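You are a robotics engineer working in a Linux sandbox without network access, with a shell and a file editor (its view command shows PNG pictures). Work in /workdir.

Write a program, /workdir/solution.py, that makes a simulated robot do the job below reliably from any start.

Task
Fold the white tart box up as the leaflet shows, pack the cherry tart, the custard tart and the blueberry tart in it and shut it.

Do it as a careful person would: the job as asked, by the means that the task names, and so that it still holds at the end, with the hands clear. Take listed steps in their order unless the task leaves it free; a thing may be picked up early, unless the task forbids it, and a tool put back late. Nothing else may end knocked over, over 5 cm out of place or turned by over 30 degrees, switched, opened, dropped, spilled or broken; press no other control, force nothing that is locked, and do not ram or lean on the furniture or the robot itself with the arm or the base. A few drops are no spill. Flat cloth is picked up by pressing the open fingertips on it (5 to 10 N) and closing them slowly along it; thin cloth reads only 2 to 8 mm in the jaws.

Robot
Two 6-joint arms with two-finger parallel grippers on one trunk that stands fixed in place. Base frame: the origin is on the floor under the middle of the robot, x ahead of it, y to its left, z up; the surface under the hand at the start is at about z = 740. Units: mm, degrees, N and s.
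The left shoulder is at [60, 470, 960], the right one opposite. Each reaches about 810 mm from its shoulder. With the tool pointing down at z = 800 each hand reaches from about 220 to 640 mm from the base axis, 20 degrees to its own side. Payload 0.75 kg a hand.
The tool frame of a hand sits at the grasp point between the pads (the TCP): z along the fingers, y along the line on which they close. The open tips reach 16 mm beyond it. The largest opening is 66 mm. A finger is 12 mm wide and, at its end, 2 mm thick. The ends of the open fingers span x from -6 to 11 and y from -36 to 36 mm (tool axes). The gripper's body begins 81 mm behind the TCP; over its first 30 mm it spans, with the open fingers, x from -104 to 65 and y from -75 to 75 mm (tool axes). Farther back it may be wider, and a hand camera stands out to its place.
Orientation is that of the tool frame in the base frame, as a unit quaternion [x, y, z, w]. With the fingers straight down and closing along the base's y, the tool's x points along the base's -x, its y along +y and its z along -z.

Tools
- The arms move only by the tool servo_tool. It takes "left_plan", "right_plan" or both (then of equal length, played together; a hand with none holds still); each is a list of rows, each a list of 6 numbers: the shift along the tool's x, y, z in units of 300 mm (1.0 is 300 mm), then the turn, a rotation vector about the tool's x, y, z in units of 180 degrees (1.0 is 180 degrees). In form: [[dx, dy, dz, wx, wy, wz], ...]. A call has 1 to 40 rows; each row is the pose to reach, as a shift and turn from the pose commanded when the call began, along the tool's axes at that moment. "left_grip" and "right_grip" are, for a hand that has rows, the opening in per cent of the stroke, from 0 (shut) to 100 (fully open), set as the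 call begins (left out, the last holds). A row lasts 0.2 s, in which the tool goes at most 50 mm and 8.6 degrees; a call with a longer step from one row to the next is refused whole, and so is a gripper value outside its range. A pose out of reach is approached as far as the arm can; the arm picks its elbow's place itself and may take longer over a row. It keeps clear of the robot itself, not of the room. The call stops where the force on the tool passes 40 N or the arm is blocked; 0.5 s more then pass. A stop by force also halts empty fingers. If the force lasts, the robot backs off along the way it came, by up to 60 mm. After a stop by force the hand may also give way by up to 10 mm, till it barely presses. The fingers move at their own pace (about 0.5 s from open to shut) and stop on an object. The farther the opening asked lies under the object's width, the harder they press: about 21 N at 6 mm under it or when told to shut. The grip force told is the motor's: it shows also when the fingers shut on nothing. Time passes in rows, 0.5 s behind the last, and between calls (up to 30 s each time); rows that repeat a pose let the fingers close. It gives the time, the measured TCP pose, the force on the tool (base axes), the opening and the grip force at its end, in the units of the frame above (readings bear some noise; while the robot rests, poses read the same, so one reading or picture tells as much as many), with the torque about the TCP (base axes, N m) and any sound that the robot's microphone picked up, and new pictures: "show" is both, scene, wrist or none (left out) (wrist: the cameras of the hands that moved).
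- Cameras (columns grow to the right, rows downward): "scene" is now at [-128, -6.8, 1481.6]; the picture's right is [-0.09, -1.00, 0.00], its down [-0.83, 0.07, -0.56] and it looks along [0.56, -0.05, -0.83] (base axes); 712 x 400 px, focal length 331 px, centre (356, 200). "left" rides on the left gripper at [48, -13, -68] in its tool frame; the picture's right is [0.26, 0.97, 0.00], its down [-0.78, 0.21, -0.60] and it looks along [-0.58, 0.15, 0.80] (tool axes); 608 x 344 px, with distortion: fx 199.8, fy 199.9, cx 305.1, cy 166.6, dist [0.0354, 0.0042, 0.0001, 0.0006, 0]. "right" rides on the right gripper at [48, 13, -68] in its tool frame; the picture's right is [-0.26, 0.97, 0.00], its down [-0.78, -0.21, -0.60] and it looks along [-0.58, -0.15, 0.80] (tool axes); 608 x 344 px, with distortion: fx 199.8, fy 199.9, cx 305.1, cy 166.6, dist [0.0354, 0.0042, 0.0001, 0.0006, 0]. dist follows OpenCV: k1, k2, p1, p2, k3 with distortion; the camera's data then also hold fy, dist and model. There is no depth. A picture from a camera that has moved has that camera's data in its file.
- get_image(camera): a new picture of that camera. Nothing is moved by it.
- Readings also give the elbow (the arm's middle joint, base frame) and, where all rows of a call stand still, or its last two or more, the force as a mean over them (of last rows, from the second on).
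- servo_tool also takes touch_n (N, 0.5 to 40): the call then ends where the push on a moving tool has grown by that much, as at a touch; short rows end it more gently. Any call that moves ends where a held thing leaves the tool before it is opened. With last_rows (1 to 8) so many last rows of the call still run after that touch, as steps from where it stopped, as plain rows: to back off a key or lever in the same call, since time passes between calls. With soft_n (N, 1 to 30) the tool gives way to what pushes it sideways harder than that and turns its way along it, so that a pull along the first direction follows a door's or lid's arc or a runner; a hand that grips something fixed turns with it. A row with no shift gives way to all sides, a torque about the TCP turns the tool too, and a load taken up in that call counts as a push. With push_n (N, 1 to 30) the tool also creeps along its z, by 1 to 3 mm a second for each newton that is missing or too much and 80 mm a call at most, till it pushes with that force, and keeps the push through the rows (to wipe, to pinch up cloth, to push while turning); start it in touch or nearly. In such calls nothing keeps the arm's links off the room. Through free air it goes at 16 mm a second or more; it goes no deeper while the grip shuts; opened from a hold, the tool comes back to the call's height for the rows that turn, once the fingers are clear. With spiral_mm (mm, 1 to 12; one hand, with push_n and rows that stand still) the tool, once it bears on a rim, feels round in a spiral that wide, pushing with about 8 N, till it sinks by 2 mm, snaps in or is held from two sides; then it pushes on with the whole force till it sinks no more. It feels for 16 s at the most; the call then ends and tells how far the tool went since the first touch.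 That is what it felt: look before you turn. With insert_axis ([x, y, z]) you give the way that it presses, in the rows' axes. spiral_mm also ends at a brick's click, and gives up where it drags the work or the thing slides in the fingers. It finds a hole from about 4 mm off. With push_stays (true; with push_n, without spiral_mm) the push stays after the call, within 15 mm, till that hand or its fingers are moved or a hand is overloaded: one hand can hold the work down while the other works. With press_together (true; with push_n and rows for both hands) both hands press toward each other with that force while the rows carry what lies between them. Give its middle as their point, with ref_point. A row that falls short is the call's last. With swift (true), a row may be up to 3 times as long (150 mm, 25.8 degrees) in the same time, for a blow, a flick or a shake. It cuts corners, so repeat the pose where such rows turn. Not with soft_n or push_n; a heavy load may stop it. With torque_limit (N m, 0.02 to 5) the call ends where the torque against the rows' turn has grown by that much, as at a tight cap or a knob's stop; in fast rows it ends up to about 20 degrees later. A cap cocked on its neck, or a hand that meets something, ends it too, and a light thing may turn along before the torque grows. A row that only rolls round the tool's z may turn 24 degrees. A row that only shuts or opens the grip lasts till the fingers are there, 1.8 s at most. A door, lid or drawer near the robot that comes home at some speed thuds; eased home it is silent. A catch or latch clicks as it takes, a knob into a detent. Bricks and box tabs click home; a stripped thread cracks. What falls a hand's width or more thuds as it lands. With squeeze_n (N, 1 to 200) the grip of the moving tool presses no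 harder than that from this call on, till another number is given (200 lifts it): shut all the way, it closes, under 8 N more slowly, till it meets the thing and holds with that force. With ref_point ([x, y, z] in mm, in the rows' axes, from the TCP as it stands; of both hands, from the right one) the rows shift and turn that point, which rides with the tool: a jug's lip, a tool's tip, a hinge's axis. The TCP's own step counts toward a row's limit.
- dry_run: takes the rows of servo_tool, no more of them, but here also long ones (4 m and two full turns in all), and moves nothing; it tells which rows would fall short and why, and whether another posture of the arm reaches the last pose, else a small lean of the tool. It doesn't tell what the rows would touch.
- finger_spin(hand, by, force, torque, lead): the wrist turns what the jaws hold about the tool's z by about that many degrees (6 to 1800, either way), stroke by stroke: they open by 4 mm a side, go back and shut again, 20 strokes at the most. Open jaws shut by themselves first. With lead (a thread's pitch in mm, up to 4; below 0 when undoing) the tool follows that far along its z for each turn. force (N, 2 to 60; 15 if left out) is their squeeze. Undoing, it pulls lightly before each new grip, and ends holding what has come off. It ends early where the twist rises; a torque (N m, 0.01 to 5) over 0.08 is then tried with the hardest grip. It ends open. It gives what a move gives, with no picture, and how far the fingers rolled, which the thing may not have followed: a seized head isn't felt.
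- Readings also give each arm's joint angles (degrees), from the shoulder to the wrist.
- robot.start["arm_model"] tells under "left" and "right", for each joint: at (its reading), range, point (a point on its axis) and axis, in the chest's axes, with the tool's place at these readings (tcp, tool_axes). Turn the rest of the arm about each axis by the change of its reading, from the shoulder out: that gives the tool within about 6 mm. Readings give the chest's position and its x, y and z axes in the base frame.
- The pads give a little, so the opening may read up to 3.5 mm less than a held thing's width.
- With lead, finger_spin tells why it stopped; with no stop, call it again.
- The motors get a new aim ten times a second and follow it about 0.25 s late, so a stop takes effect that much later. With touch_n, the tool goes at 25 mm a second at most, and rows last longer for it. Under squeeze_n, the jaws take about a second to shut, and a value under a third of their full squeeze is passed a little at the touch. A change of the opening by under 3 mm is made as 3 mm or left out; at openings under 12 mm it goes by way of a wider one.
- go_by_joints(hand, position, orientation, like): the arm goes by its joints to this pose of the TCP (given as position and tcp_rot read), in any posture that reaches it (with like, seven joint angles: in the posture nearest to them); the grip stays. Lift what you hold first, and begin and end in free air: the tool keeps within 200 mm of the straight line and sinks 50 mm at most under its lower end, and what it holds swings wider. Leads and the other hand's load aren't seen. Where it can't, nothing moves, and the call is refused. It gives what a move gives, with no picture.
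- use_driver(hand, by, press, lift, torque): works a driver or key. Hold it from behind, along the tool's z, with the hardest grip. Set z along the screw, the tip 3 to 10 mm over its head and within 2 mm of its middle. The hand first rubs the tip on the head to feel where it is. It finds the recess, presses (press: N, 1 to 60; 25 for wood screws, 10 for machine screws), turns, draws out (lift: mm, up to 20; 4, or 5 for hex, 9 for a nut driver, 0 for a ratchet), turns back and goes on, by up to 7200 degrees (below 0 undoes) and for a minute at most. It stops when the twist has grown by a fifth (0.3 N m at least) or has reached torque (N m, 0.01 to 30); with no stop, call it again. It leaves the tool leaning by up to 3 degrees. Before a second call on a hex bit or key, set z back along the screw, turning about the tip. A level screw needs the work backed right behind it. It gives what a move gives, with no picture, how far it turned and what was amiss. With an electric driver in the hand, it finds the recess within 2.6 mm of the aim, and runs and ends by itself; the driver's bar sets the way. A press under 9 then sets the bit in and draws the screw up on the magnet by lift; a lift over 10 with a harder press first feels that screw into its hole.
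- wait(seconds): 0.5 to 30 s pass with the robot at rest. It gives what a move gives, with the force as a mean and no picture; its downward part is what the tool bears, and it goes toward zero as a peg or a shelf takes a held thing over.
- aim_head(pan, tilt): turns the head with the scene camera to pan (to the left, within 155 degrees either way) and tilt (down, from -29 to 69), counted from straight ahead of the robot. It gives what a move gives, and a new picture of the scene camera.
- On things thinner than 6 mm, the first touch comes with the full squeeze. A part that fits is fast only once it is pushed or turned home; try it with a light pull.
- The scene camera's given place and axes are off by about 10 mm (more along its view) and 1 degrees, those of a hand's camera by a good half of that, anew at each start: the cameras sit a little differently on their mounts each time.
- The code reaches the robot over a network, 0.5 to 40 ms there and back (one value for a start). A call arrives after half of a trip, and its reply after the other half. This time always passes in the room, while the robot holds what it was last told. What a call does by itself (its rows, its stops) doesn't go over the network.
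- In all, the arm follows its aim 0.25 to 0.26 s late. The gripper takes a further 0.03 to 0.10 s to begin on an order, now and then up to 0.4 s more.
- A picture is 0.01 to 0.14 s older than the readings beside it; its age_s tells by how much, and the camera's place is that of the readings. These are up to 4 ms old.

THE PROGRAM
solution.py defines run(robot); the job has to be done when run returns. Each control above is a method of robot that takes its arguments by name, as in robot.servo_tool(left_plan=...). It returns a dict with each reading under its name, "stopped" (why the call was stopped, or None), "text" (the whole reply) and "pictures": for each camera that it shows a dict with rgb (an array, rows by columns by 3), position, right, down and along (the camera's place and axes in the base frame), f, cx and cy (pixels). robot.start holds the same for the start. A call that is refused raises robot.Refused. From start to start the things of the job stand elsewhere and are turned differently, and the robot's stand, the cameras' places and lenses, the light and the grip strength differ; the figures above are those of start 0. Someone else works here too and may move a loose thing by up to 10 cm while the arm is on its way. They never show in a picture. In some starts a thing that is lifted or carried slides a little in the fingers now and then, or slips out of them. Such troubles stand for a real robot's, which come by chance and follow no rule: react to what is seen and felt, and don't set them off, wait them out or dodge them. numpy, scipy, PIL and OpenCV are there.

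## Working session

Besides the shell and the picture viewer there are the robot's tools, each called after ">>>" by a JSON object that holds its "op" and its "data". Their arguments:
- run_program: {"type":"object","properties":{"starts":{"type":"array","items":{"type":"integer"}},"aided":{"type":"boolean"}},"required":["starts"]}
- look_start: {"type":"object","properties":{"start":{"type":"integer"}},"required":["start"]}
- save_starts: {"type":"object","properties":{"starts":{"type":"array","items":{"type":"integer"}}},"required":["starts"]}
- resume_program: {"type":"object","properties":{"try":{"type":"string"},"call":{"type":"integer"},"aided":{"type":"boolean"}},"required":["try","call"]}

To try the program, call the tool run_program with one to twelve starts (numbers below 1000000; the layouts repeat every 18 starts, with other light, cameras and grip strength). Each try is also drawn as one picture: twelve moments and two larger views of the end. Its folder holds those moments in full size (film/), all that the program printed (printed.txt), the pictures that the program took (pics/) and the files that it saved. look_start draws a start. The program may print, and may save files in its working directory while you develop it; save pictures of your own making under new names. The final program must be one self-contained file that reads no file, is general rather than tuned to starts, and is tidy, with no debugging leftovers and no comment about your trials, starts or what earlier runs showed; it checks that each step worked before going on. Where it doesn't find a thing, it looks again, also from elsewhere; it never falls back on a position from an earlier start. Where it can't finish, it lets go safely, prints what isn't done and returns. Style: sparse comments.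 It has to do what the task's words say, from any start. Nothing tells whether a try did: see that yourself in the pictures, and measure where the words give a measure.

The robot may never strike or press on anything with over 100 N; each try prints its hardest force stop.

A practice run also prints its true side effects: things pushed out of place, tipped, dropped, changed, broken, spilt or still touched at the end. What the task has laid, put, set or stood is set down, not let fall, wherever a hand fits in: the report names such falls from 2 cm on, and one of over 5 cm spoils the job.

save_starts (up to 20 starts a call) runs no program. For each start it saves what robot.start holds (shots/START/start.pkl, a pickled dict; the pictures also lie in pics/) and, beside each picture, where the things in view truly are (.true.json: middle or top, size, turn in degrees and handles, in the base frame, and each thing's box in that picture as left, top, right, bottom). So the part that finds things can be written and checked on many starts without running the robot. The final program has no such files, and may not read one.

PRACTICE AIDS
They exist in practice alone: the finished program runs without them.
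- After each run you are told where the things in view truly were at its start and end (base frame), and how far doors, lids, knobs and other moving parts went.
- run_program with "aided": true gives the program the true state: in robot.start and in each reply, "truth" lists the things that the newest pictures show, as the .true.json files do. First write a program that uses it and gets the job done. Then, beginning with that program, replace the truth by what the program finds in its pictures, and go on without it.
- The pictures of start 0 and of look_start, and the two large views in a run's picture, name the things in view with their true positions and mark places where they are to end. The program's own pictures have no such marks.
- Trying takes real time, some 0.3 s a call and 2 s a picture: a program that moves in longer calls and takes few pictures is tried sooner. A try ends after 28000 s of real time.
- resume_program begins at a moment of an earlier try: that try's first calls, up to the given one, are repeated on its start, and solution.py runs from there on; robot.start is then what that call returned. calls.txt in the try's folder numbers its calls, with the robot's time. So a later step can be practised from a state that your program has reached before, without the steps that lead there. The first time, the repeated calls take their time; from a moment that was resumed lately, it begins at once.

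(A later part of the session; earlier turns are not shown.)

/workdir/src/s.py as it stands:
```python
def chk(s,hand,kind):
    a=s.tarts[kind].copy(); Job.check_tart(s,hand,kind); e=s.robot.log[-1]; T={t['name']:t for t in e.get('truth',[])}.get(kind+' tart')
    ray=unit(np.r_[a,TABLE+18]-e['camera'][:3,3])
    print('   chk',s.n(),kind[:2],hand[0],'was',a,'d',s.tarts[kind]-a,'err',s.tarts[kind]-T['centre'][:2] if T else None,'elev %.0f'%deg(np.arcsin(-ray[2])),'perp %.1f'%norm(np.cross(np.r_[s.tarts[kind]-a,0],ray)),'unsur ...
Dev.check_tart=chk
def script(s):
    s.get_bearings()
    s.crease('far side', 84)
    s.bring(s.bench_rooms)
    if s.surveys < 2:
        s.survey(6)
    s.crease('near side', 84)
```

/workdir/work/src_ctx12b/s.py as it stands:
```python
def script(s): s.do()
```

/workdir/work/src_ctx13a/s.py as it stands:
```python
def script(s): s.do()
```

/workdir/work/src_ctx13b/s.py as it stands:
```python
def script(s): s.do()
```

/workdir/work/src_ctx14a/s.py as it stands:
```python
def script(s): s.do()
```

```bash
cd /workdir && cat src/e_job.py src/f_run.py | tail -c +29001
```

```text
 x, slant, z), grip=width)
            self.go(hand, shift(0, 0, 5) @ T)
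            self.settle(hand, 1.5)
            self.go(hand, T, press=15, rows=4)

    def ear_held(self, name, grasp, angle):
        box, side = self.box, PANELS[name][0]
        upright = box.crease(side) @ pose(rx(90)) @ inv(PANELS[side][1]) @ PANELS[name][1]
        return blend(box.crease(name), upright, min(1, abs(angle - box.angle[name]) / 30)) @ pose(rx(angle)) @ grasp

    def ear_grasp(self, hand, name):
        up = np.sign(self.box.crease(name)[2, 0])
        grasps = [place(rz(-up * slant) @ ry(-90 * up) @ rz(spin), [up * 11, 40 - slant / 8, 0])
                  for slant in (10, 20, 0, 30, -10, -20) for spin in (90, -90)]

        def room(grasp):
            poses = [self.ear_held(name, grasp, a) for a in np.linspace(self.box.angle[name], 150, 7)]
            return self.ease(hand, [shift(0, 0, 55) @ poses[0]] + poses, 20, (name, PANELS[name][0]))

        return best(grasps, room)

    def twist_ear(self, hand, name):
        """Take an ear by its faces and twist it round its upright crease; gives whether the jaws kept hold."""
        grasp = need(self.ear_grasp(hand, name))
        held = lambda *angles: [self.ear_held(name, grasp, a) for a in angles]
        self.approach(hand, inv(self.box.base) @ held(self.box.angle[name])[0], 90, grip=36)
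        now = self.box.angle[name]
        self.go(hand, *held(now), step=15)
        self.settle(hand, 1.5)
        self.go(hand, *held(now), grip=0, squeeze_n=18, hold=4, free=False)
        self.go(hand, *held(*np.linspace(now, 150, 20)[1:]), free=False)
        self.wait(4)
        kept = self.arm[hand].width > 1.2
        self.go(hand, *held(*np.linspace(150, 88, 8)[1:]), free=False)
        self.go(hand, *held(88), grip=24, hold=2, free=False)
        self.rise(hand, 90)
        return kept

    def fold_ears(self, end):
        hand, holder, bench = ('right', (-50, 30), FRONT_BENCH) if end == 'front' else ('left', (86, 30, 55), BENCH)
        ears = ['far %s ear' % end, 'near %s ear' % end]

        def rooms():
            yield from self.hold_rooms(OTHER[hand], *holder)
            yield from (self.ear_grasp(hand, ear)[1] + 6 for ear in ears if self.box.angle[ear] < EAR_IN)

        def action(_):
            self.bring(rooms, bench)
            self.hold(OTHER[hand], *holder, width=50 * (end == 'back'))
            if self.twist_ear(hand, ear):
                self.box.angle[ear] = 87.
                return [span(ear, 64, 108)]

        for ear in ears:
            self.see_to('fold the ' + ear, lambda: self.box.angle[ear] > EAR_IN, action, [span(ear, -52, 108)])
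        self.clear_hands()

    def at_front(self, turn, finger, x, z, slant, width=0):
        """The right hand with its jaws along the box; finger 1 is the one ahead, -1 the one behind."""
        return self.box.base @ place(ry(slant) @ DOWN @ rz(turn), [x, 0, z], fingertip(-finger * np.sign(turn), width))

    def curling_turn(self):
        return best((90, -90), lambda turn: self.ease('right', [
            self.at_front(turn, 1, 215, 4, 45), self.at_front(turn, -1, 91, 41, 0, 40),
            self.at_front(turn, -1, 91, 2, 0, 30)], 30, CREASES))

    def raise_front(self, turn):
        """Stand the front wall up, with one finger behind it and the other over the inner wall."""
        hand, angle = 'right', self.box.angle
        lead, trail = partial(self.at_front, turn, 1), partial(self.at_front, turn, -1)
        stroke = lambda *path: self.go(hand, *[lead(x, z, 45) for x, z in path], step=6, free=False)
        if angle['front'] > 30 and angle['top'] + angle['inner'] > 70:
            self.go(hand, self.approach(hand, inv(self.box.base) @ trail(150, 50, 45, 46), 110, grip=46), step=15)
            return self.jaws_at(turn, (116, 27, 45, 46), (103, 34, 45, 46), (88, 36, 45, 46), (88, 40, 45, 32))
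        if angle['front'] < 15:
            self.go(hand, self.approach(hand, inv(self.box.base) @ lead(216, 3.5, 45), grip=0), step=15)
            self.settle(hand)
            stroke((191, 3.5))
            stroke((187, 17), (180, 32), (167, 48))
        else:
            self.approach(hand, inv(self.box.base) @ lead(200, 20, 45), 130, grip=0)
            stroke((200, 20))
        stroke((165, 4), (143, 3))
        stroke((140, 14), (133, 28), (122, 40), (110, 48), (100, 51))
        self.jaws_at(turn, (103, 55, 45, 13), (101, 52, 45, 28))
        for x, z in ((76, 70), (70, 64), (67, 56), (70, 57)):
            self.go(hand, lead(x, z, 45, 28), step=5, free=False)

    def jaws_at(self, turn, *steps):
        """Lead the right hand's outer fingertip along the front wall: x, z, slant and opening for each step."""
        for x, z, slant, width in steps:
            T = self.at_front(turn, -1, x, z, slant, width)
            self.go('right', T, grip=width, step=8, turn=4, rows=3, free=False)

    def curl_front(self, turn):
        """Curl the front wall up and the inner wall over and down."""
        hand, trail, jaws = 'right', partial(self.at_front, turn, -1), partial(self.jaws_at, turn)
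        self.raise_front(turn)
        # The narrow top of the wall is creased first, or the inner wall would take all of the bending.
        jaws((88, 44, 45, 22), (87, 46, 45, 16))
        for force in (8, 14, 19):
            self.go(hand, trail(87, 46, 45, 16), press=force, at=fingertip(-np.sign(turn), 16), rows=3, hold=2)
        self.wait(4)
        self.go(hand, trail(89, 46, 45, 16), press=0, rows=3, free=False)
        jaws((92, 40, 40, 26), (95, 33, 22, 38), (94, 25, 0, 42))

    def seat_tabs(self, turn):
        """Squeeze the foot of the double wall, which brings the tabs over their slots, and pull it down."""
        hand, trail, jaws = 'right', partial(self.at_front, turn, -1), partial(self.jaws_at, turn)
        jaws((93, 15, 0, 35), (92, 9, 0, 30), (92, 7, 0, 23), (92, 7, 0, 16), (92, 8, 0, 10))
        self.go(hand, trail(91, 9, 0, 9), grip=0, rows=3, hold=3, free=False)
        for force in (8, 14, 20, 26):
            if self.clicks < 2:
                self.go(hand, trail(91, 6, 0, 9), press=force, rows=3, hold=2)
        self.go(hand, trail(91, 8, 0, 9), press=0, rows=3, free=False)
        jaws((95, 9, 0, 20))
        self.go(hand, trail(95, 90, 0, 20), free=False)
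        self.box.angle.update(LOCKED)

    def press_top(self):
        self.clear_hands()
        self.hold('right', 86, 20, 55, OPEN)
        for force in (22, 27, 30):
            if self.clicks < 2:
                self.go('right', self.arm['right'].goal, press=force, rows=4, hold=3)
        self.clear_hands()

    def lock_front(self):
        def rooms():
            yield self.room.support(tf(self.box.base, [92, 0, 0])) - 33
            yield from self.hold_rooms('left', -50, 30)
            yield self.curling_turn()[1]

        def action(attempt):
            curled = self.box.angle['inner'] > 85
            if curled and attempt % 2:
                return self.press_top()
            if attempt > 1 and not curled:
                self.raise_inner()
            self.bring(rooms)
            self.hold('left', -50, 30, width=30)
            turn = need(self.curling_turn())
            if curled:
                T = self.approach('right', inv(self.box.base) @ self.at_front(turn, -1, 99, 25, 0, 42), grip=42)
                self.go('right', T, step=15)
            else:
                self.curl_front(turn)
            self.seat_tabs(turn)

        self.clicks = 0
        self.see_to('lock the front wall', lambda: self.clicks > 1, action, [FRONT_STATES], 8)
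        self.box.angle.update(LOCKED)
        self.clear_hands()


# ---------------------------------------------------------------- the lid

SHUT = {'back': 88., 'lid': 93., 'flap': 86.}
TUCKED_OR_NOT = ([Hidden(lid=lid, flap=92) for lid in (81, 85, 89)]
                 + [{'lid': lid, 'flap': flap} for lid in (77, 81, 85, 89) for flap in (52, 40, 25, 10)])
LID_STATES = [[Hidden(SHUT)] + [{'back': back, 'lid': lid, 'flap': flap} for back in range(34, 89, 6)
                                for lid in range(0, 91, 6) for flap in (56, 10)],
              [Hidden({'near wing': 91})] + span('near wing', 0, 24),
              [Hidden({'far wing': 91})] + span('far wing', 0, 24)]


class Job(Folder):
    def wing_held(self, side, lean, slip, angle):
        """The left hand on a wing while the lid is swung up about the back wall's crease."""
        hinge = self.box.crease('back')
        turn = lambda a: hinge @ pose(rx(a)) @ inv(hinge) @ self.box.base
        wing = Box(np.eye(4), {**self.box.angle, 'back': 0}).frames()['far wing' if side > 0 else 'near wing']
        p = tf(turn(angle), tf(wing, [-204, 104 * side, CARD / 2]))
        return place(turn(angle - slip * angle / 55)[:3, :3] @ ry(-lean) @ DOWN @ rz(180), p)

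    def wing_grasp(self):
        return best([(side, lean, slip) for lean, slip in ((35, 0), (35, 12), (25, 20)) for side in (1, -1)],
                    lambda way: self.ease('left', [self.wing_held(*way, a) for a in (0, 18, 36, 55)], 30, CREASES))

    def lift_lid(self):
        hand, way = 'left', need(self.wing_grasp())
        held = lambda *angles: [self.wing_held(*way, a) for a in angles]
        now = self.box.angle['back']
        self.go(hand, self.approach(hand, inv(self.box.base) @ held(now)[0], grip=30), step=15)
        self.settle(hand, 1.5)
        self.go(hand, *held(now), grip=0, squeeze_n=14, hold=3)
        self.go(hand, *held(*np.linspace(now, 55, 13)[1:]), free=False)
        self.wait(3)
        self.go(hand, *held(*np.linspace(55, 27, 6)[1:]), free=False)
        self.go(hand, *held(27), grip=26, hold=2, free=False)
        self.go(hand, self.arm[hand].goal @ shift(0, 0, -50))
        self.rise(hand, 150)

    def behind(self, x, z, tilt, width=OPEN):
        """The left hand from behind the box, its jaws one above the other and the upper fingertip at x, z."""
        return self.box.base @ place(ry(-tilt) @ DOWN @ rz(-90), [x, 0, z], fingertip(-1, width))

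    def under_lid(self, radius, angle, tilt, width=OPEN):
        """The same with the fingertip under the lid, which is in line with the back wall."""
        x, z = -89 - radius * cos(angle) - 3 * sin(angle), 1.5 + radius * sin(angle) - 3 * cos(angle)
        return self.behind(x, z, tilt, width)

    def raise_back(self):
        hand, under, now = 'left', self.under_lid, self.box.angle['back']
        self.go(hand, self.approach(hand, inv(self.box.base) @ under(255, now - 5, 60, 0), 150 + 2 * now, grip=0))
        self.settle(hand, 2)
        self.go(hand, under(203, now - 5, 60, 0), under(203, max(now, 30), 60, 0), under(203, 45, 65, 0), step=12)
        self.go(hand, under(195, 60, 70), grip=OPEN, step=12)
        self.go(hand, under(100, 66, 70), step=12)
        self.go(hand, under(92, 80, 70), under(92, 95, 70), step=6)
        self.wait(4)
        self.go(hand, *[under(100, a, 72) for a in (80, 65, 55)], under(135, 42, 75), step=10)
        self.go(hand, under(150, 36, 75), self.behind(-300, 110, 75), step=12)
        self.box.angle['back'] = 42.

    def lid_rooms(self):
        yield from self.hold_rooms('right', 80, 45, 60)
        yield self.ease('left', [self.under_lid(255, 13, 60, 0), self.under_lid(195, 60, 70),
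                                 self.behind(-300, 110, 75), self.under_lid(92, 95, 70)], OPEN, CREASES)
        yield self.wing_grasp()[1] if self.box.angle['back'] < 14 else self.tucking_turn()[1]

    def open_lid(self):
        def action(_):
            self.bring(self.lid_rooms)
            self.hold('right', 30, 15)
            self.lift_lid() if self.box.angle['back'] < 14 else self.raise_back()

        self.clear_hands()
        self.see_to('raise the back wall', lambda: self.box.angle['back'] > 35, action, [span('back', 0, 56)], 6)
        self.clear_hands()

    def at_flap(self, turn, elevation, fold):
        """The right hand astride the flap's crease, one fingertip on the lid and one on the flap, and its opening."""
        def lid(u, v):
            return -89 + u * cos(elevation) - v * sin(elevation), 54.5 + u * sin(elevation) + v * cos(elevation)

        x, z = lid(168.4 + 32 * cos(fold) + 1.5 * sin(fold), 1.5 * cos(fold) - 32 * sin(fold))
        back, up = np.subtract(lid(143, 1.5), (x, z)) * [-1, 1]
        width = np.hypot(back, up)
        return self.at_front(turn, -1, x, z, max(25, deg(np.arctan2(up, back))), width), width

    def tucking_turn(self):
        return best((90, -90), lambda turn: self.ease('right', [self.at_flap(turn, *state)[0] for state in
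                                                                ((42, 60), (20, 112), (12, 108))], 50, CREASES))

    def tip_lid(self):
        """The left hand tips the lid over and stays behind the box, while the right one pins it."""
        under = partial(self.under_lid, width=54)
        self.hold('right', 83, 45, 57, 40)
        self.go('left', self.approach('left', inv(self.box.base) @ self.behind(-300, 110, 75), 200, grip=54))
        self.go('left', under(150, 36, 75), under(135, 42, 75), under(100, 55, 72), under(92, 70, 70),
                under(92, 90, 70), step=8)
        self.go('left', *[self.behind(-92 + 54 * cos(t), 44 + 54 * sin(t), t, 54) for t in (70, 60, 50, 40)], step=3)
        self.box.angle.update({'back': 90., 'lid': 56., 'near back ear': 90., 'far back ear': 90.})
        T = self.arm['right'].goal
        self.go('right', shift(0, 0, 4) @ T, press=0, rows=2)
        self.go('right', T @ shift(0, 0, -30), shift(0, 0, -25) @ T @ shift(0, 0, -90))
        self.rise('right', 190)
        self.look(span('lid', 40, 76), span('flap', 0, 80))

    def tuck_flap(self, turn):
        """The right hand bends the flap in and brings the lid down until the flap is behind the inner wall."""
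        hand, fold = 'right', min(self.box.angle['flap'], 62)
        self.swing(hand, self.at_flap(turn, 42, fold)[0], grip=62)
        self.settle(hand, 1.5)
        for state in ((30, 62), (25, 80), (22, 97), (21, 118), (17, 118), (12, 112)):
            T, width = self.at_flap(turn, *state)
            self.go(hand, T, grip=width, step=5, turn=4, rows=3, free=False)
        # Were the jaws opened first, the lid would rise and let the flap out.
        self.go(hand, self.at_front(turn, 1, 51, 82, 35, width), self.at_front(turn, 1, 51, 75, 20, width), free=False)
        self.go(hand, self.at_front(turn, 1, 51, 73, 20, 56), grip=56, rows=4, free=False)
        self.box.angle.update(back=88., lid=85., flap=92.)

    def tucked(self):
        return self.box.angle['back'] + self.box.angle['lid'] > 160 and self.box.angle['flap'] > 75

    def close_lid(self, attempt):
        if not self.tucked():
            self.bring(self.lid_rooms)
        turn = need(self.tucking_turn())
        on_lid = lambda z: self.at_front(turn, 1, 51, z, 20, 56)
        if self.tucked():
            self.approach('right', inv(self.box.base) @ on_lid(73), grip=56)
        else:
            self.tip_lid()
            self.tuck_flap(turn)
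            self.look(TUCKED_OR_NOT)
        if self.tucked() or attempt > 1:
            self.go('right', on_lid(60), step=4, free=False)
            self.go('right', on_lid(55), press=8, at=fingertip(-np.sign(turn), 56), rows=4)
            self.wait(10)
            self.box.angle.update(SHUT)
            if not self.parked('left'):
                self.go('left', self.arm['left'].goal @ shift(0, 0, -60), step=10)
            self.go('right', on_lid(62), press=0, rows=3)
        self.rise('right', 110 if self.tucked() else 200)
        self.clear_hands()
        self.wait(5)

    def is_shut(self):
        angle = self.box.angle
        return self.tucked() and angle['back'] + angle['lid'] > 175 and min(angle['near wing'], angle['far wing']) > 70

    def bench_rooms(self):
        yield self.lifting_stance('right', 'inner')[0][1]
        yield from self.crease_rooms('near side')

    def fold_box(self):
        self.get_bearings()
        self.crease('far side', 84)
        self.bring(self.bench_rooms)
        if self.surveys < 2:
            self.survey(6)
        self.crease('near side', 84)
        self.raise_inner()
        self.fold_ears('front')
        self.lock_front()
        self.fold_ears('back')
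        for wing in ('far wing', 'near wing'):
            self.crease(wing, 83)
        self.crease('flap', 50)
        self.open_lid()

    def shut_box(self):
        self.see_to('shut the lid', self.is_shut, self.close_lid, LID_STATES, 4)

    def do(self):
        stages = {'fold the box': self.fold_box, 'pack the tarts': self.pack_tarts, 'shut the box': self.shut_box}
        for i, stage in enumerate(stages.values()):
            try:
                stage()
            except Exception as trouble:
                print('Not done: %s (%s).' % (', '.join(list(stages)[i:]), trouble))
                with suppress(Exception):
                    self.clear_hands()
                return
        print('The box is folded, packed and shut.')


def run(robot):
    Job(robot).do()
```

```bash
cd /workdir && grep -n "def check_tart" -A48 src/*.py; cat work/ed.py; ls start0/pics
```

```text
src/d_plan.py:312:    def check_tart(self, hand, kind):
src/d_plan.py-313-        """Look at a tart from the hand that is above it."""
src/d_plan.py-314-        self.unsure.add(kind)
src/d_plan.py-315-        self.note_tarts(hand, [kind], Grid(self.tarts[kind], 140, 2))
src/d_plan.py-316-
src/d_plan.py-317-    def find_tarts(self):
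src/d_plan.py-318-        """Look where the tarts are, and search from nearer for those whose place is in doubt."""
src/d_plan.py-319-        self.clear_hands()
src/d_plan.py-320-        self.note_tarts('scene', TARTS)
src/d_plan.py-321-        last = [[*self.tarts[kind], TABLE] for kind in self.unsure if kind in self.tarts]
src/d_plan.py-322-        anywhere = [[x, y, TABLE] for x in (350, 550) for y in (-300, 0, 300)]
src/d_plan.py-323-        for (count, targets), hand in product(((2, last), (6, anywhere)), SIGN):
src/d_plan.py-324-            if self.unsure:
src/d_plan.py-325-                for _ in self.tour(hand, count, targets):
src/d_plan.py-326-                    self.note_tarts(hand, self.unsure)
src/d_plan.py-327-                    if not self.unsure:
src/d_plan.py-328-                        break
src/d_plan.py-329-                self.park(hand)
src/d_plan.py-330-        if self.unsure:
src/d_plan.py-331-            raise Failed('the %s tart is not found' % ' and the '.join(self.unsure))
A,B,C,D,E=['/workdir/src/%s.py'%f for f in ('a_base','b_box','c_see','d_plan','e_job')]
def sub(f,a,b):
    s=open(f).read(); assert s.count(a)==1,(f,a,s.count(a)); open(f,'w').write(s.replace(a,b))
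def between(f,a,b,new):
    s=open(f).read(); assert s.count(a)==1,(f,a,s.count(a)); i=s.index(a); j=s.index(b,i+len(a)) if b else len(s); open(f,'w').write(s[:i]+new+s[j:])
000_left.json
000_left.png
000_right.json
000_right.png
000_scene.json
000_scene.png
```

```bash
cd /workdir && sed -n 1,335p src/d_plan.py
```

```text
# ---------------------------------------------------------------- moving about

OPEN = 66.
TIGHT = -27  # the least room that will do
PARK = {hand: place(DOWN, [300, -440 * SIGN[hand], 950]) for hand in SIGN}
ASIDE = {'left': place(rz(50) @ DOWN, [210, 650, 1030]), 'right': PARK['right']}


def best(choices, rate):
    """The first choice with room enough, else the roomiest, and its room."""
    found = None, -np.inf
    for choice in choices:
        room = rate(choice)
        if room > found[1]:
            found = choice, room
        if room >= 0:
            break
    return found


def need(found):
    choice, room = found
    if room < TIGHT:
        raise NoRoom('a hand finds no room for its work')
    return choice


class Planner(Mover):
    def __init__(self, robot):
        super().__init__(robot)
        self.box, self.room, self.tarts = None, Room(), {}
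        self.alone = False

    def things(self, but):
        """Points on what stands about and is not to be touched."""
        P = [CRUST + [*centre, TABLE + 11] for kind, centre in self.tarts.items() if not (kind in but or self.alone)]
        P = np.vstack(P + [[[0, 0, 1e4]]] + ([self.box.rims(but)] if self.box else []))
        return P[P[:, 2] > TABLE + 8]

    def ease(self, hand, path, width=OPEN, touching=()):
        """How much room the tightest pose of a path leaves; under 0 it is too tight."""
        joints = [ik(hand, T) for T in path]
        if any(q is None for q in joints) or abs(np.diff(joints + joints[-1:], axis=0)).max() > 150:
            return -999
        limit = min(min((q - Q_MIN).min(), (Q_MAX - q).min(), q[4] - 8, q[2] - 20) for q in joints)
        if limit < 1:
            return limit - 100
        other = self.arm[OTHER[hand]]
        own, theirs = hand_blocks(hand, width), hand_blocks(other.hand, other.width)
        points, their_points = block_points(own), tf(other.goal, block_points(theirs))
        their_arm, things = forearm(other.hand, other.goal), self.things(touching)
        room = [4 * (limit - 7)]
        for T in path:
            back, there = inv(T), tf(T, points)
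            room += [block_gap(DECK, there) - 25, norm((there - shoulder(hand))[:, :2], axis=1).min() - 95,
                     tf(T, block_points(own[:4]))[:, 2].min() - TABLE - 5,
                     2 * (block_gap(own, tf(back, things)) - 8), self.room.gap(there) - 20]
            if apart(T, other.goal)[0] < 500 and not self.alone:
                room += [block_gap(own, tf(back, their_points)) - 30, block_gap(own, tf(back, their_arm)) - 65,
                         block_gap(theirs, tf(inv(other.goal), there)) - 30,
                         block_gap(theirs, tf(inv(other.goal), forearm(hand, T))) - 65]
        return min(room)

    def swing(self, hand, T, **options):
        """Go to T through free air, by way of the hand's own side or from higher up if need be."""
        start = self.arm[hand].goal
        home = tf(PARK[hand], TIP)

        def leg(A, B):
            a, b = ik(hand, A), ik(hand, B)
            if a is None or b is None:
                return [B]
            n = int(max(abs(b - a).max() / 7, apart(A, B)[0] / 40)) + 1
            return [place(fk(hand, q)[:3, :3], p) for q, p in
                    zip(np.linspace(a, b, n + 1)[1:], np.linspace(tf(A, TIP), tf(B, TIP), n + 1)[1:])]

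        def drawn_back(A, share, up):
            p, q = tf(A, TIP), ik(hand, A)
            p = p + (home - p) * share + [0, 0, up]
            turn = bearing(p - shoulder(hand)) - SIGN[hand] * q[0]
            return place(rz(turn) @ A[:3, :3], p)

        if ik(hand, T) is None:
            raise Failed('a pose is out of reach')
        routes = [[]] + [[drawn_back(start, s, up), drawn_back(T, s, up)]
                         for s, up in ((.2, 0), (.25, 20), (0, 70), (.5, 30), (1, 0), (.3, 130))]
        paths = [sum((leg(A, B) for A, B in zip([start] + route, route + [T])), []) for route in routes]
        ends = min(0, self.ease(hand, [start]), self.ease(hand, [T]))
        path = need(best(paths, lambda path: self.ease(hand, path[:-1] or path) - max(ends, -40)))
        self.go(hand, *path, step=45, turn=8, **options)

    def parked(self, hand):
        return apart(self.arm[hand].goal, PARK[hand])[0] < 5

    def park(self, hand):
        if not self.parked(hand):
            self.rise(hand, 100)
            self.swing(hand, PARK[hand], grip=OPEN, squeeze_n=200)

    def hover(self, hand, T, height=100, **options):
        self.rise(hand, height, carrying=options.get('carrying', False))
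        self.swing(hand, shift(0, 0, TABLE + height - tf(T, TIP)[2]) @ T, **options)

    def retreat(self, hand):
        """Let go of whatever the hand presses or holds, back it out and park it."""
        arm = self.arm[hand]
        if arm.press:
            self.go(hand, shift(0, 0, 4) @ arm.goal, press=0, rows=3)
        if arm.grip_force > 2 and arm.width > .8:
            self.go(hand, arm.goal, grip=arm.width + 16, squeeze_n=200, hold=2, free=False)
        if not self.parked(hand) and block_gap(hand_blocks(hand, arm.width), tf(inv(arm.goal), self.things(()))) < 30:
            backs = [arm.goal @ shift(0, 0, -far) for far in (60 + 60 * norm(arm.goal[:2, 2]), 50, 25, 0)]
            self.go(hand, best(backs, lambda T: joint_margin(hand, T) - 1)[0])
        self.park(hand)

    def clear_hands(self):
        for attempt in range(3):
            try:
                for hand in sorted(SIGN, key=lambda hand: self.arm[hand].press):
                    self.retreat(hand)
                return
            except Stopped as trouble:
                print('clear the hands: %s' % trouble)
        raise Failed('the hands do not come clear')


# ---------------------------------------------------------------- looking

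class Looker(Planner):
    def __init__(self, robot):
        super().__init__(robot)
        self.calibration = Calibration(self.arm, robot.start)
        self.axes, self.unsure, self.surveys = {}, set(TARTS), 0

    def view(self, name, slack=None):
        picture = self.robot.get_image(camera=name)['pictures'][name]
        camera = self.calibration.camera(name, self.calibration.joints(name, picture))
        return View(picture, camera, slack or ((.5, .04) if name == 'scene' else (.5, .15)))

    def find_blank(self):
        """Find the flat box, with the hands out of the way; gives the view that shows it."""
        for hand in SIGN:
            self.swing(hand, ASIDE[hand], grip=OPEN)
        for pan in (0, 25, -25):
            self.robot.aim_head(pan=pan, tilt=56)
            view, box = self.view('scene', (10, 1)), Box(flat_pose(420, 80, 0))
            box.base = search(box, view, 400, range(0, 360, 5))
            if fit(box, [view], np.r_[30, 30, 10, box.slack()], (8, 6, 4, 3, 2, 2))[1] > .5:
                self.box = box
                return view
        raise Failed('the flat box is not found')

    def map_room(self, view, box):
        view.camera = self.calibration.camera('scene', told_pose(view.lens))
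        box.base = search(box, view, 60, range(-6, 7, 2))
        self.room = Room()
        self.room.add_table(view, box)
        self.room.add_leaflet(view, box)

    def get_bearings(self):
        self.anchor()
        for arm in self.arm.values():
            arm.goal = arm.pose
        view = self.find_blank()
        blank = Box(self.box.base)
        self.map_room(view, blank)
        self.survey(8)
        self.map_room(view, blank)
        self.find_tarts()

    def sight(self, name):
        """Add a picture of the box to the calibration, if the box is plain in it."""
        view, box = self.view(name, (15, 3)), Box(self.box.base, self.box.angle)
        view.camera = box.base @ inv(search(box, view, 70, range(-12, 13, 3))) @ view.camera
        told, share = fit(box, [view], np.r_[[.001] * 3, box.slack()], (16, 12, 8, 4, 3, 2, 2)[2 * (name == 'scene'):])
        if share > .5:
            self.calibration.add(name, view, box, told)

    def viewpoints(self, hand, count, targets=None):
        """Poses that show some points, or the box, to a hand's camera from postures as unlike as can be."""
        if targets is None:
            targets = [P for P in tf(self.box.base, [[70, 0, 0], [-50, 0, 0], [-170, 0, 0]]) if P[0] > 290]
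        leans = [(0, 0)] + [(lean, way) for lean in (22, 42) for way in range(0, 360, 60)]
        poses = [place(rz(way) @ ry(lean) @ rz(spin - way) @ DOWN, target, [-20, 0, distance])
                 for target in targets for lean, way in leans for spin in range(0, 360, 45) for distance in (140, 240)]
        poses = [T for T in poses
                 if joint_margin(hand, T) > 10 and (abs(ik(hand, T)[3:] - [0, 75, 0]) < [70, 50, 140]).all()]
        postures = np.reshape([ik(hand, T) for T in poses], (-1, 6)) * [2, 2, 2, 1.5, 2, 1]
        chosen, unlike = [], norm(postures - postures.sum(0) / max(1, len(poses)), axis=1) + 500
        while len(chosen) < count and unlike.max(initial=0) > 0:
            i = unlike.argmax()
            unlike[i] = 0
            if self.ease(hand, [poses[i], shift(0, 0, -30) @ poses[i]]) >= 0:
                chosen.append(poses[i])
                unlike = np.minimum(unlike, norm(postures - postures[i], axis=1))
        return sorted(chosen, key=lambda T: ik(hand, T)[5])

    def tour(self, hand, count, targets=None):
        """Lead a hand round its viewpoints, leaving out those that it can't get to."""
        for T in self.viewpoints(hand, count, targets):
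            try:
                self.swing(hand, T, grip=OPEN)
            except Failed:
                continue
            yield

    def survey(self, count):
        """Calibrate both arms and the head on the box where it lies."""
        calibration = self.calibration
        self.clear_hands()
        for hand in SIGN:
            for _ in range(3):
                before = len(calibration.sights)
                calibration.places.append([*self.box.base[:2, 3], yaw_of(self.box.base)])
                self.sight('scene')
                calibration.solve()
                start = self.box.base = flat_pose(*calibration.places[-1])
                for _ in self.tour(hand, count):
                    self.sight(hand)
                self.park(hand)
                self.look()
                if apart(start, self.box.base, (0, 0, 0))[0] < 15 and len(calibration.sights) > before + 3:
                    break
                del calibration.sights[before:], calibration.places[-1]
            else:
                raise Failed('the %s camera does not make out the box' % hand)
            calibration.solve()
            self.box.base = flat_pose(*calibration.places[-1])
        for hand, arm in self.arm.items():
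            arm.goal = arm.pose
            self.go(hand, PARK[hand])
        self.room.add_table(self.look()[0], self.box)
        self.surveys += 1

    def follow(self, start, views, guesses):
        box, cameras = Box(start, self.box.angle), [view.camera for view in views]
        fit(box, views, np.r_[10, 10, 3, box.slack() / 20], (5, 3))
        for some in guesses:
            scan(box, views, some)
        loose = [any(name in some[0] for some in guesses) for name in CREASES]
        share = fit(box, views, np.r_[10, 10, 3, np.where(loose, 5, box.slack())], (3, 2, 2))[1]
        for view, camera in zip(views, cameras):
            view.camera = camera
        return share, box

    def fallen(self, kind):
        return self.axes[kind][2] < .9

    def packed(self, kind):
        """Whether a tart stands in the box, by itself and where the wings and the flap come down clear of it."""
        x, y, _ = tf(inv(self.box.base), [*self.tarts[kind], TABLE])
        free = all(norm(self.tarts[kind] - centre) > 45 for other, centre in self.tarts.items() if other != kind)
        standing = not (kind in self.unsure or self.fallen(kind))
        return self.box.angle['back'] > 25 and standing and free and -62 < x < 49 and abs(y) < 50

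    def box_at(self, base):
        """Take a new place of the box; what is packed in it goes along."""
        move = base @ inv(self.box.base)
        self.tarts.update({kind: tf(move, [*self.tarts[kind], TABLE])[:2] for kind in filter(self.packed, self.tarts)})
        self.box.base = base

    def look(self, *guesses):
        """Bring the model of the box up to date. Each argument lists the states that some creases may be in."""
        for attempt in range(3):
            near = [hand for hand, arm in self.arm.items() if not (self.parked(hand) or arm.press)]
            views = [self.view(name) for name in ['scene'] + near]
            found = [self.follow(self.box.base, views, guesses)]
            if found[0][0] < .55:
                found.append(self.follow(search(self.box, views[0], 150, range(-40, 41, 4)), views, guesses))
            share, box = max(found, key=lambda fitted: fitted[0])
            if share > .4:
                self.box.angle = box.angle
                self.box_at(box.base)
                return views
            self.clear_hands()
            for T in self.viewpoints('right', attempt):
                self.swing('right', T)
        raise Failed('the box is lost from sight')

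    def approach(self, hand, T, height=100, **options):
        """Hover over a pose in the box's frame and look again; gives that pose in the room."""
        start = self.box.base
        self.hover(hand, start @ T, height, squeeze_n=200, **options)
        above = self.arm[hand].goal
        self.look()
        if apart(start @ T, self.box.base @ T)[0] > 10 or self.arm[hand].goal is not above:
            raise Failed('the box has moved')
        return self.box.base @ T

    def note_tarts(self, camera, kinds, grid=Grid((500, 0), 540, 2.5)):
        """Take the places of some tarts from a picture. One that has fallen over shows no filling, so it is told
        by being the one that is missed, and only from nearby and in full view."""
        def allowed(spot):
            return (self.room.support(spot) > -45 and self.room.gap([*spot, TABLE]) > 0
                    and all(norm(spot - centre) > 30 for kind, centre in self.tarts.items() if kind not in kinds))

        view, found, fallen = self.view(camera), {}, []
        for clear, tart, colour in find_tarts(view, grid, allowed):
            if upright(tart) and clear > .2:
                found.setdefault(kind_of(colour), tart)
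            elif clear > .3 and camera != 'scene' and view.shows(tf(tart, np.vstack([CRUST, CUP]))):
                fallen.append(tart)
        for kind in self.unsure & set(self.tarts) - set(found):
            found.update((kind, tart) for tart in fallen[::-1] if norm(tart[:2, 3] - self.tarts[kind]) < 250)
        for kind in set(kinds) & set(found):
            if kind in self.unsure or self.fallen(kind) or norm(found[kind][:2, 3] - self.tarts[kind]) > 12:
                self.tarts[kind], self.axes[kind] = found[kind][:2, 3], found[kind][:3, 2]
                self.unsure = self.unsure - {kind}

    def check_tart(self, hand, kind):
        """Look at a tart from the hand that is above it."""
        self.unsure.add(kind)
        self.note_tarts(hand, [kind], Grid(self.tarts[kind], 140, 2))

    def find_tarts(self):
        """Look where the tarts are, and search from nearer for those whose place is in doubt."""
        self.clear_hands()
        self.note_tarts('scene', TARTS)
        last = [[*self.tarts[kind], TABLE] for kind in self.unsure if kind in self.tarts]
        anywhere = [[x, y, TABLE] for x in (350, 550) for y in (-300, 0, 300)]
        for (count, targets), hand in product(((2, last), (6, anywhere)), SIGN):
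            if self.unsure:
                for _ in self.tour(hand, count, targets):
                    self.note_tarts(hand, self.unsure)
                    if not self.unsure:
                        break
                self.park(hand)
        if self.unsure:
            raise Failed('the %s tart is not found' % ' and the '.join(self.unsure))
```

```bash
cd /workdir && ls runs | tail -30; ls runs/089_start144 | head; cat runs/089_start144/printed.txt | head -40; ls /workdir; ls runs/089_start144/pics | wc -l
```

```text
087_start125
088_start126
088_start127
088_start128
088_start129
088_start130
088_start131
088_start132
088_start133
088_start134
088_start135
088_start136
088_start137
089_start138
089_start139
089_start140
089_start141
089_start142
089_start143
089_start144
089_start145
089_start146
089_start147
089_start148
089_start149
090_start126
090_start138
090_start144
091_start138
092_start138
calls.txt
film
film.png
pics
printed.txt
solution.py
fold the far side: the left hand was stopped (stopped in row 5 (left hand): the force on the tool passed its limit at 40 N (the readings are from after the stop); the commanded pose is now the measured one)
set the blueberry tart aside: the blueberry tart is not where it seemed to be
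set the blueberry tart aside: the blueberry tart is not where it seemed to be
set the blueberry tart aside: the blueberry tart is not where it seemed to be
set the blueberry tart aside: the blueberry tart is not where it seemed to be
set the blueberry tart aside: the blueberry tart is not where it seemed to be
set the blueberry tart aside: the blueberry tart is not where it seemed to be
set the blueberry tart aside: the blueberry tart is not where it seemed to be
make room: the tarts are in the way
set the blueberry tart aside: the blueberry tart is not where it seemed to be
set the blueberry tart aside: the blueberry tart is not where it seemed to be
set the blueberry tart aside: the blueberry tart is not where it seemed to be
set the blueberry tart aside: the blueberry tart is not where it seemed to be
The box is folded, packed and shut.
__pycache__
old
pics
runs
shots
solution.py
src
start0
work
624
```

View /workdir/start0/pics/000_scene.png

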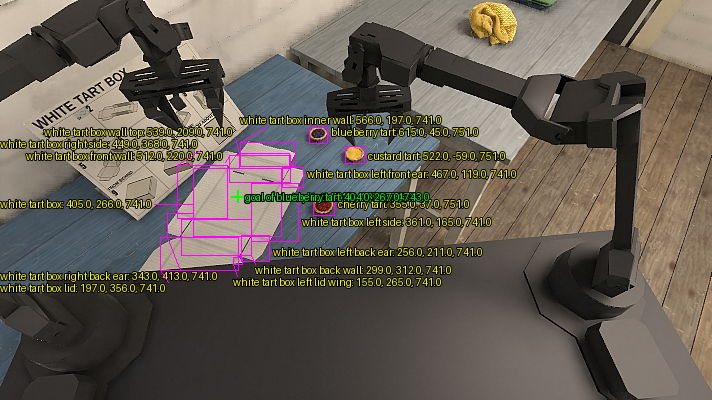

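```bash
cd /workdir && ls old pics | head -30; ls work/*.png; cat start0/pics/*.json | head -c 1500; ls shots/0 shots/0/pics; cat shots/0/pics/*scene*.true.json | head -c 3000
```

```text
old:
d_job_v1.py
x1_v1.py

pics:
work/a.png
work/b.png
work/c.png
work/m0.png
work/m1.png
work/m2.png
work/rect.png
{"position": [300.7, 217.5, 1140.7], "right": [-0.2553, 0.9668, 0.0123], "down": [0.7825, 0.1992, 0.5899], "along": [0.5679, 0.1602, -0.8074], "f": 199.8, "cx": 305.1, "cy": 166.6, "fy": 199.9, "dist": [0.0354, 0.0042, 0.0001, 0.0006, 0], "model": "radial", "age_s": 0.043}{"position": [298.4, -59.0, 1063.9], "right": [0.2517, 0.9677, -0.0145], "down": [0.7815, -0.1944, 0.5927], "along": [0.5708, -0.1605, -0.8052], "f": 199.8, "cx": 305.1, "cy": 166.6, "fy": 199.9, "dist": [0.0354, 0.0042, 0.0001, 0.0006, 0], "model": "radial", "age_s": 0.046}{"position": [-128.0, -6.8, 1481.6], "right": [-0.0872, -0.9962, 0.0], "down": [-0.8271, 0.0724, -0.5573], "along": [0.5552, -0.0486, -0.8303], "f": 331.0, "cx": 356.0, "cy": 200.0, "age_s": 0.045}shots/0:
pics
start.pkl

shots/0/pics:
000_left.json
000_left.png
000_left.true.json
000_right.json
000_right.png
000_right.true.json
000_scene.json
000_scene.png
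000_scene.true.json
{"time_s": 0.0, "things": [{"name": "white tart box", "centre": [405.0, 266.0, 741.0], "size": [168.0, 178.0, 3.0], "yaw": 67.0, "tilt": 0, "foot_top_z": [740.0, 743.0], "box": [193, 168, 281, 236]}, {"name": "cherry tart", "centre": [355.0, 37.0, 751.0], "size": [53.0, 53.0, 22.0], "yaw": 77.0, "tilt": 0, "foot_top_z": [740.0, 763.0], "box": [313, 196, 334, 215]}, {"name": "white tart box inside", "top": [404.0, 267.0, 743.0], "size": [141.0, 141.0], "yaw": 67.0}, {"name": "custard tart", "centre": [522.0, -59.0, 751.0], "size": [53.0, 53.0, 22.0], "yaw": 163.0, "tilt": 0, "foot_top_z": [740.0, 763.0], "box": [345, 146, 364, 163]}, {"name": "blueberry tart", "centre": [615.0, 45.0, 751.0], "size": [53.0, 53.0, 22.0], "yaw": -29.0, "tilt": 0, "foot_top_z": [740.0, 763.0], "box": [309, 127, 327, 143]}, {"name": "white tart box left side", "centre": [361.0, 165.0, 741.0], "moves": "turns", "axis": [-0.92, 0.4, 0.0], "pivot": [372.0, 189.0, 741.0], "now": -0.0, "shut_open": [90.0, 0.0], "box": [251, 183, 298, 241]}, {"name": "white tart box left back ear", "centre": [256.0, 211.0, 741.0], "handles": [[239.0, 229.0, 741.0]], "moves": "turns", "axis": [0.4, 0.92, 0.0], "pivot": [282.0, 198.0, 741.0], "now": 0.0, "shut_open": [90.0, 0.0], "box": [241, 235, 269, 261]}, {"name": "white tart box back wall", "centre": [299.0, 312.0, 741.0], "moves": "turns", "axis": [0.4, 0.92, 0.0], "pivot": [323.0, 302.0, 741.0], "now": -0.0, "shut_open": [90.0, 0.0], "box": [181, 219, 251, 255]}, {"name": "white tart box left front ear", "centre": [467.0, 119.0, 741.0], "handles": [[492.0, 120.0, 741.0]], "moves": "turns", "axis": [-0.4, -0.92, 0.0], "pivot": [440.0, 130.0, 741.0], "now": -0.0, "shut_open": [90.0, 0.0], "box": [282, 167, 303, 187]}, {"name": "white tart box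 front wall", "centre": [512.0, 220.0, 741.0], "moves": "turns", "axis": [-0.4, -0.92, 0.0], "pivot": [487.0, 231.0, 741.0], "now": -0.0, "shut_open": [90.0, 0.0], "box": [229, 155, 290, 182]}, {"name": "white tart box right side", "centre": [449.0, 368.0, 741.0], "moves": "turns", "axis": [0.92, -0.4, 0.0], "pivot": [439.0, 343.0, 741.0], "now": -0.0, "shut_open": [90.0, 0.0], "box": [177, 165, 227, 218]}, {"name": "white tart box right back ear", "centre": [343.0, 413.0, 741.0], "handles": [[321.0, 418.0, 741.0]], "moves": "turns", "axis": [0.4, 0.92, 0.0], "pivot": [371.0, 402.0, 741.0], "now": 0.0, "shut_open": [90.0, 0.0], "box": [167, 213, 193, 237]}, {"name": "white tart box left lid wing", "centre": [155.0, 265.0, 741.0], "handles": [[137.0, 255.0, 741.0]], "moves": "turns", "axis": [-0.92, 0.4, 0.0], "pivot": [166.0, 283.0, 741.0], "now": 0.0, "shut_open": [90.0, 0.0], "box": [233, 257, 242, 264]}, {"name": "white tart box wall top", "centre": [539.0, 209.0, 741.0], "moves": "turns", "axis": [-0.4, -0.92, 0.0], "pivot": [536.0, 210.0, 741.0], "now": -0.0, "shut_open": [90.0, 0.0], "box": [239, 153, 289, 168]}, {"name": "white tart box lid", "centre": [197.0, 356.0, 741.0], "moves": "turns", "
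```

```bash
cd /workdir && ls runs/089_start144/pics | head -40 && cat work/mont.py
```

```text
000_left.json
000_left.png
000_right.json
000_right.png
000_scene.json
000_scene.png
006_scene.json
006_scene.png
007_scene.json
007_scene.png
010_scene.json
010_scene.png
013_left.json
013_left.png
016_left.json
016_left.png
019_left.json
019_left.png
021_left.json
021_left.png
024_left.json
024_left.png
027_left.json
027_left.png
029_left.json
029_left.png
032_left.json
032_left.png
036_scene.json
036_scene.png
037_scene.json
037_scene.png
040_right.json
040_right.png
042_right.json
042_right.png
044_right.json
044_right.png
047_right.json
047_right.png
import sys, cv2, numpy as np
d, out = sys.argv[1], sys.argv[2]
names = sys.argv[3:]
ims=[]
for n in names:
    im = cv2.imread('runs/%s/pics/%s.png'%(d,n))
    if 'scene' in n:
        im = im[60:340,130:626]
    im = cv2.resize(im,(500,283))
    cv2.putText(im,n,(5,18),0,.6,(0,255,255),2)
    ims.append(im)
while len(ims)%3: ims.append(np.zeros_like(ims[0]))
cv2.imwrite(out,np.vstack([np.hstack(ims[i:i+3]) for i in range(0,len(ims),3)]))
```

```bash
cd /workdir && python3 -c "
import cv2
im=cv2.imread('runs/089_start144/pics/006_scene.png')
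c=im[0:260,0:330]
cv2.imwrite('/tmp/leaf.png',cv2.resize(c,None,fx=4,fy=4,interpolation=cv2.INTER_CUBIC))
" && python3 work/mont.py 089_start144 /tmp/m.png 013_left 016_left 019_left 021_left 024_left 027_left 029_left 032_left 040_right 042_right 044_right 047_right
```

```text
(no output)
```

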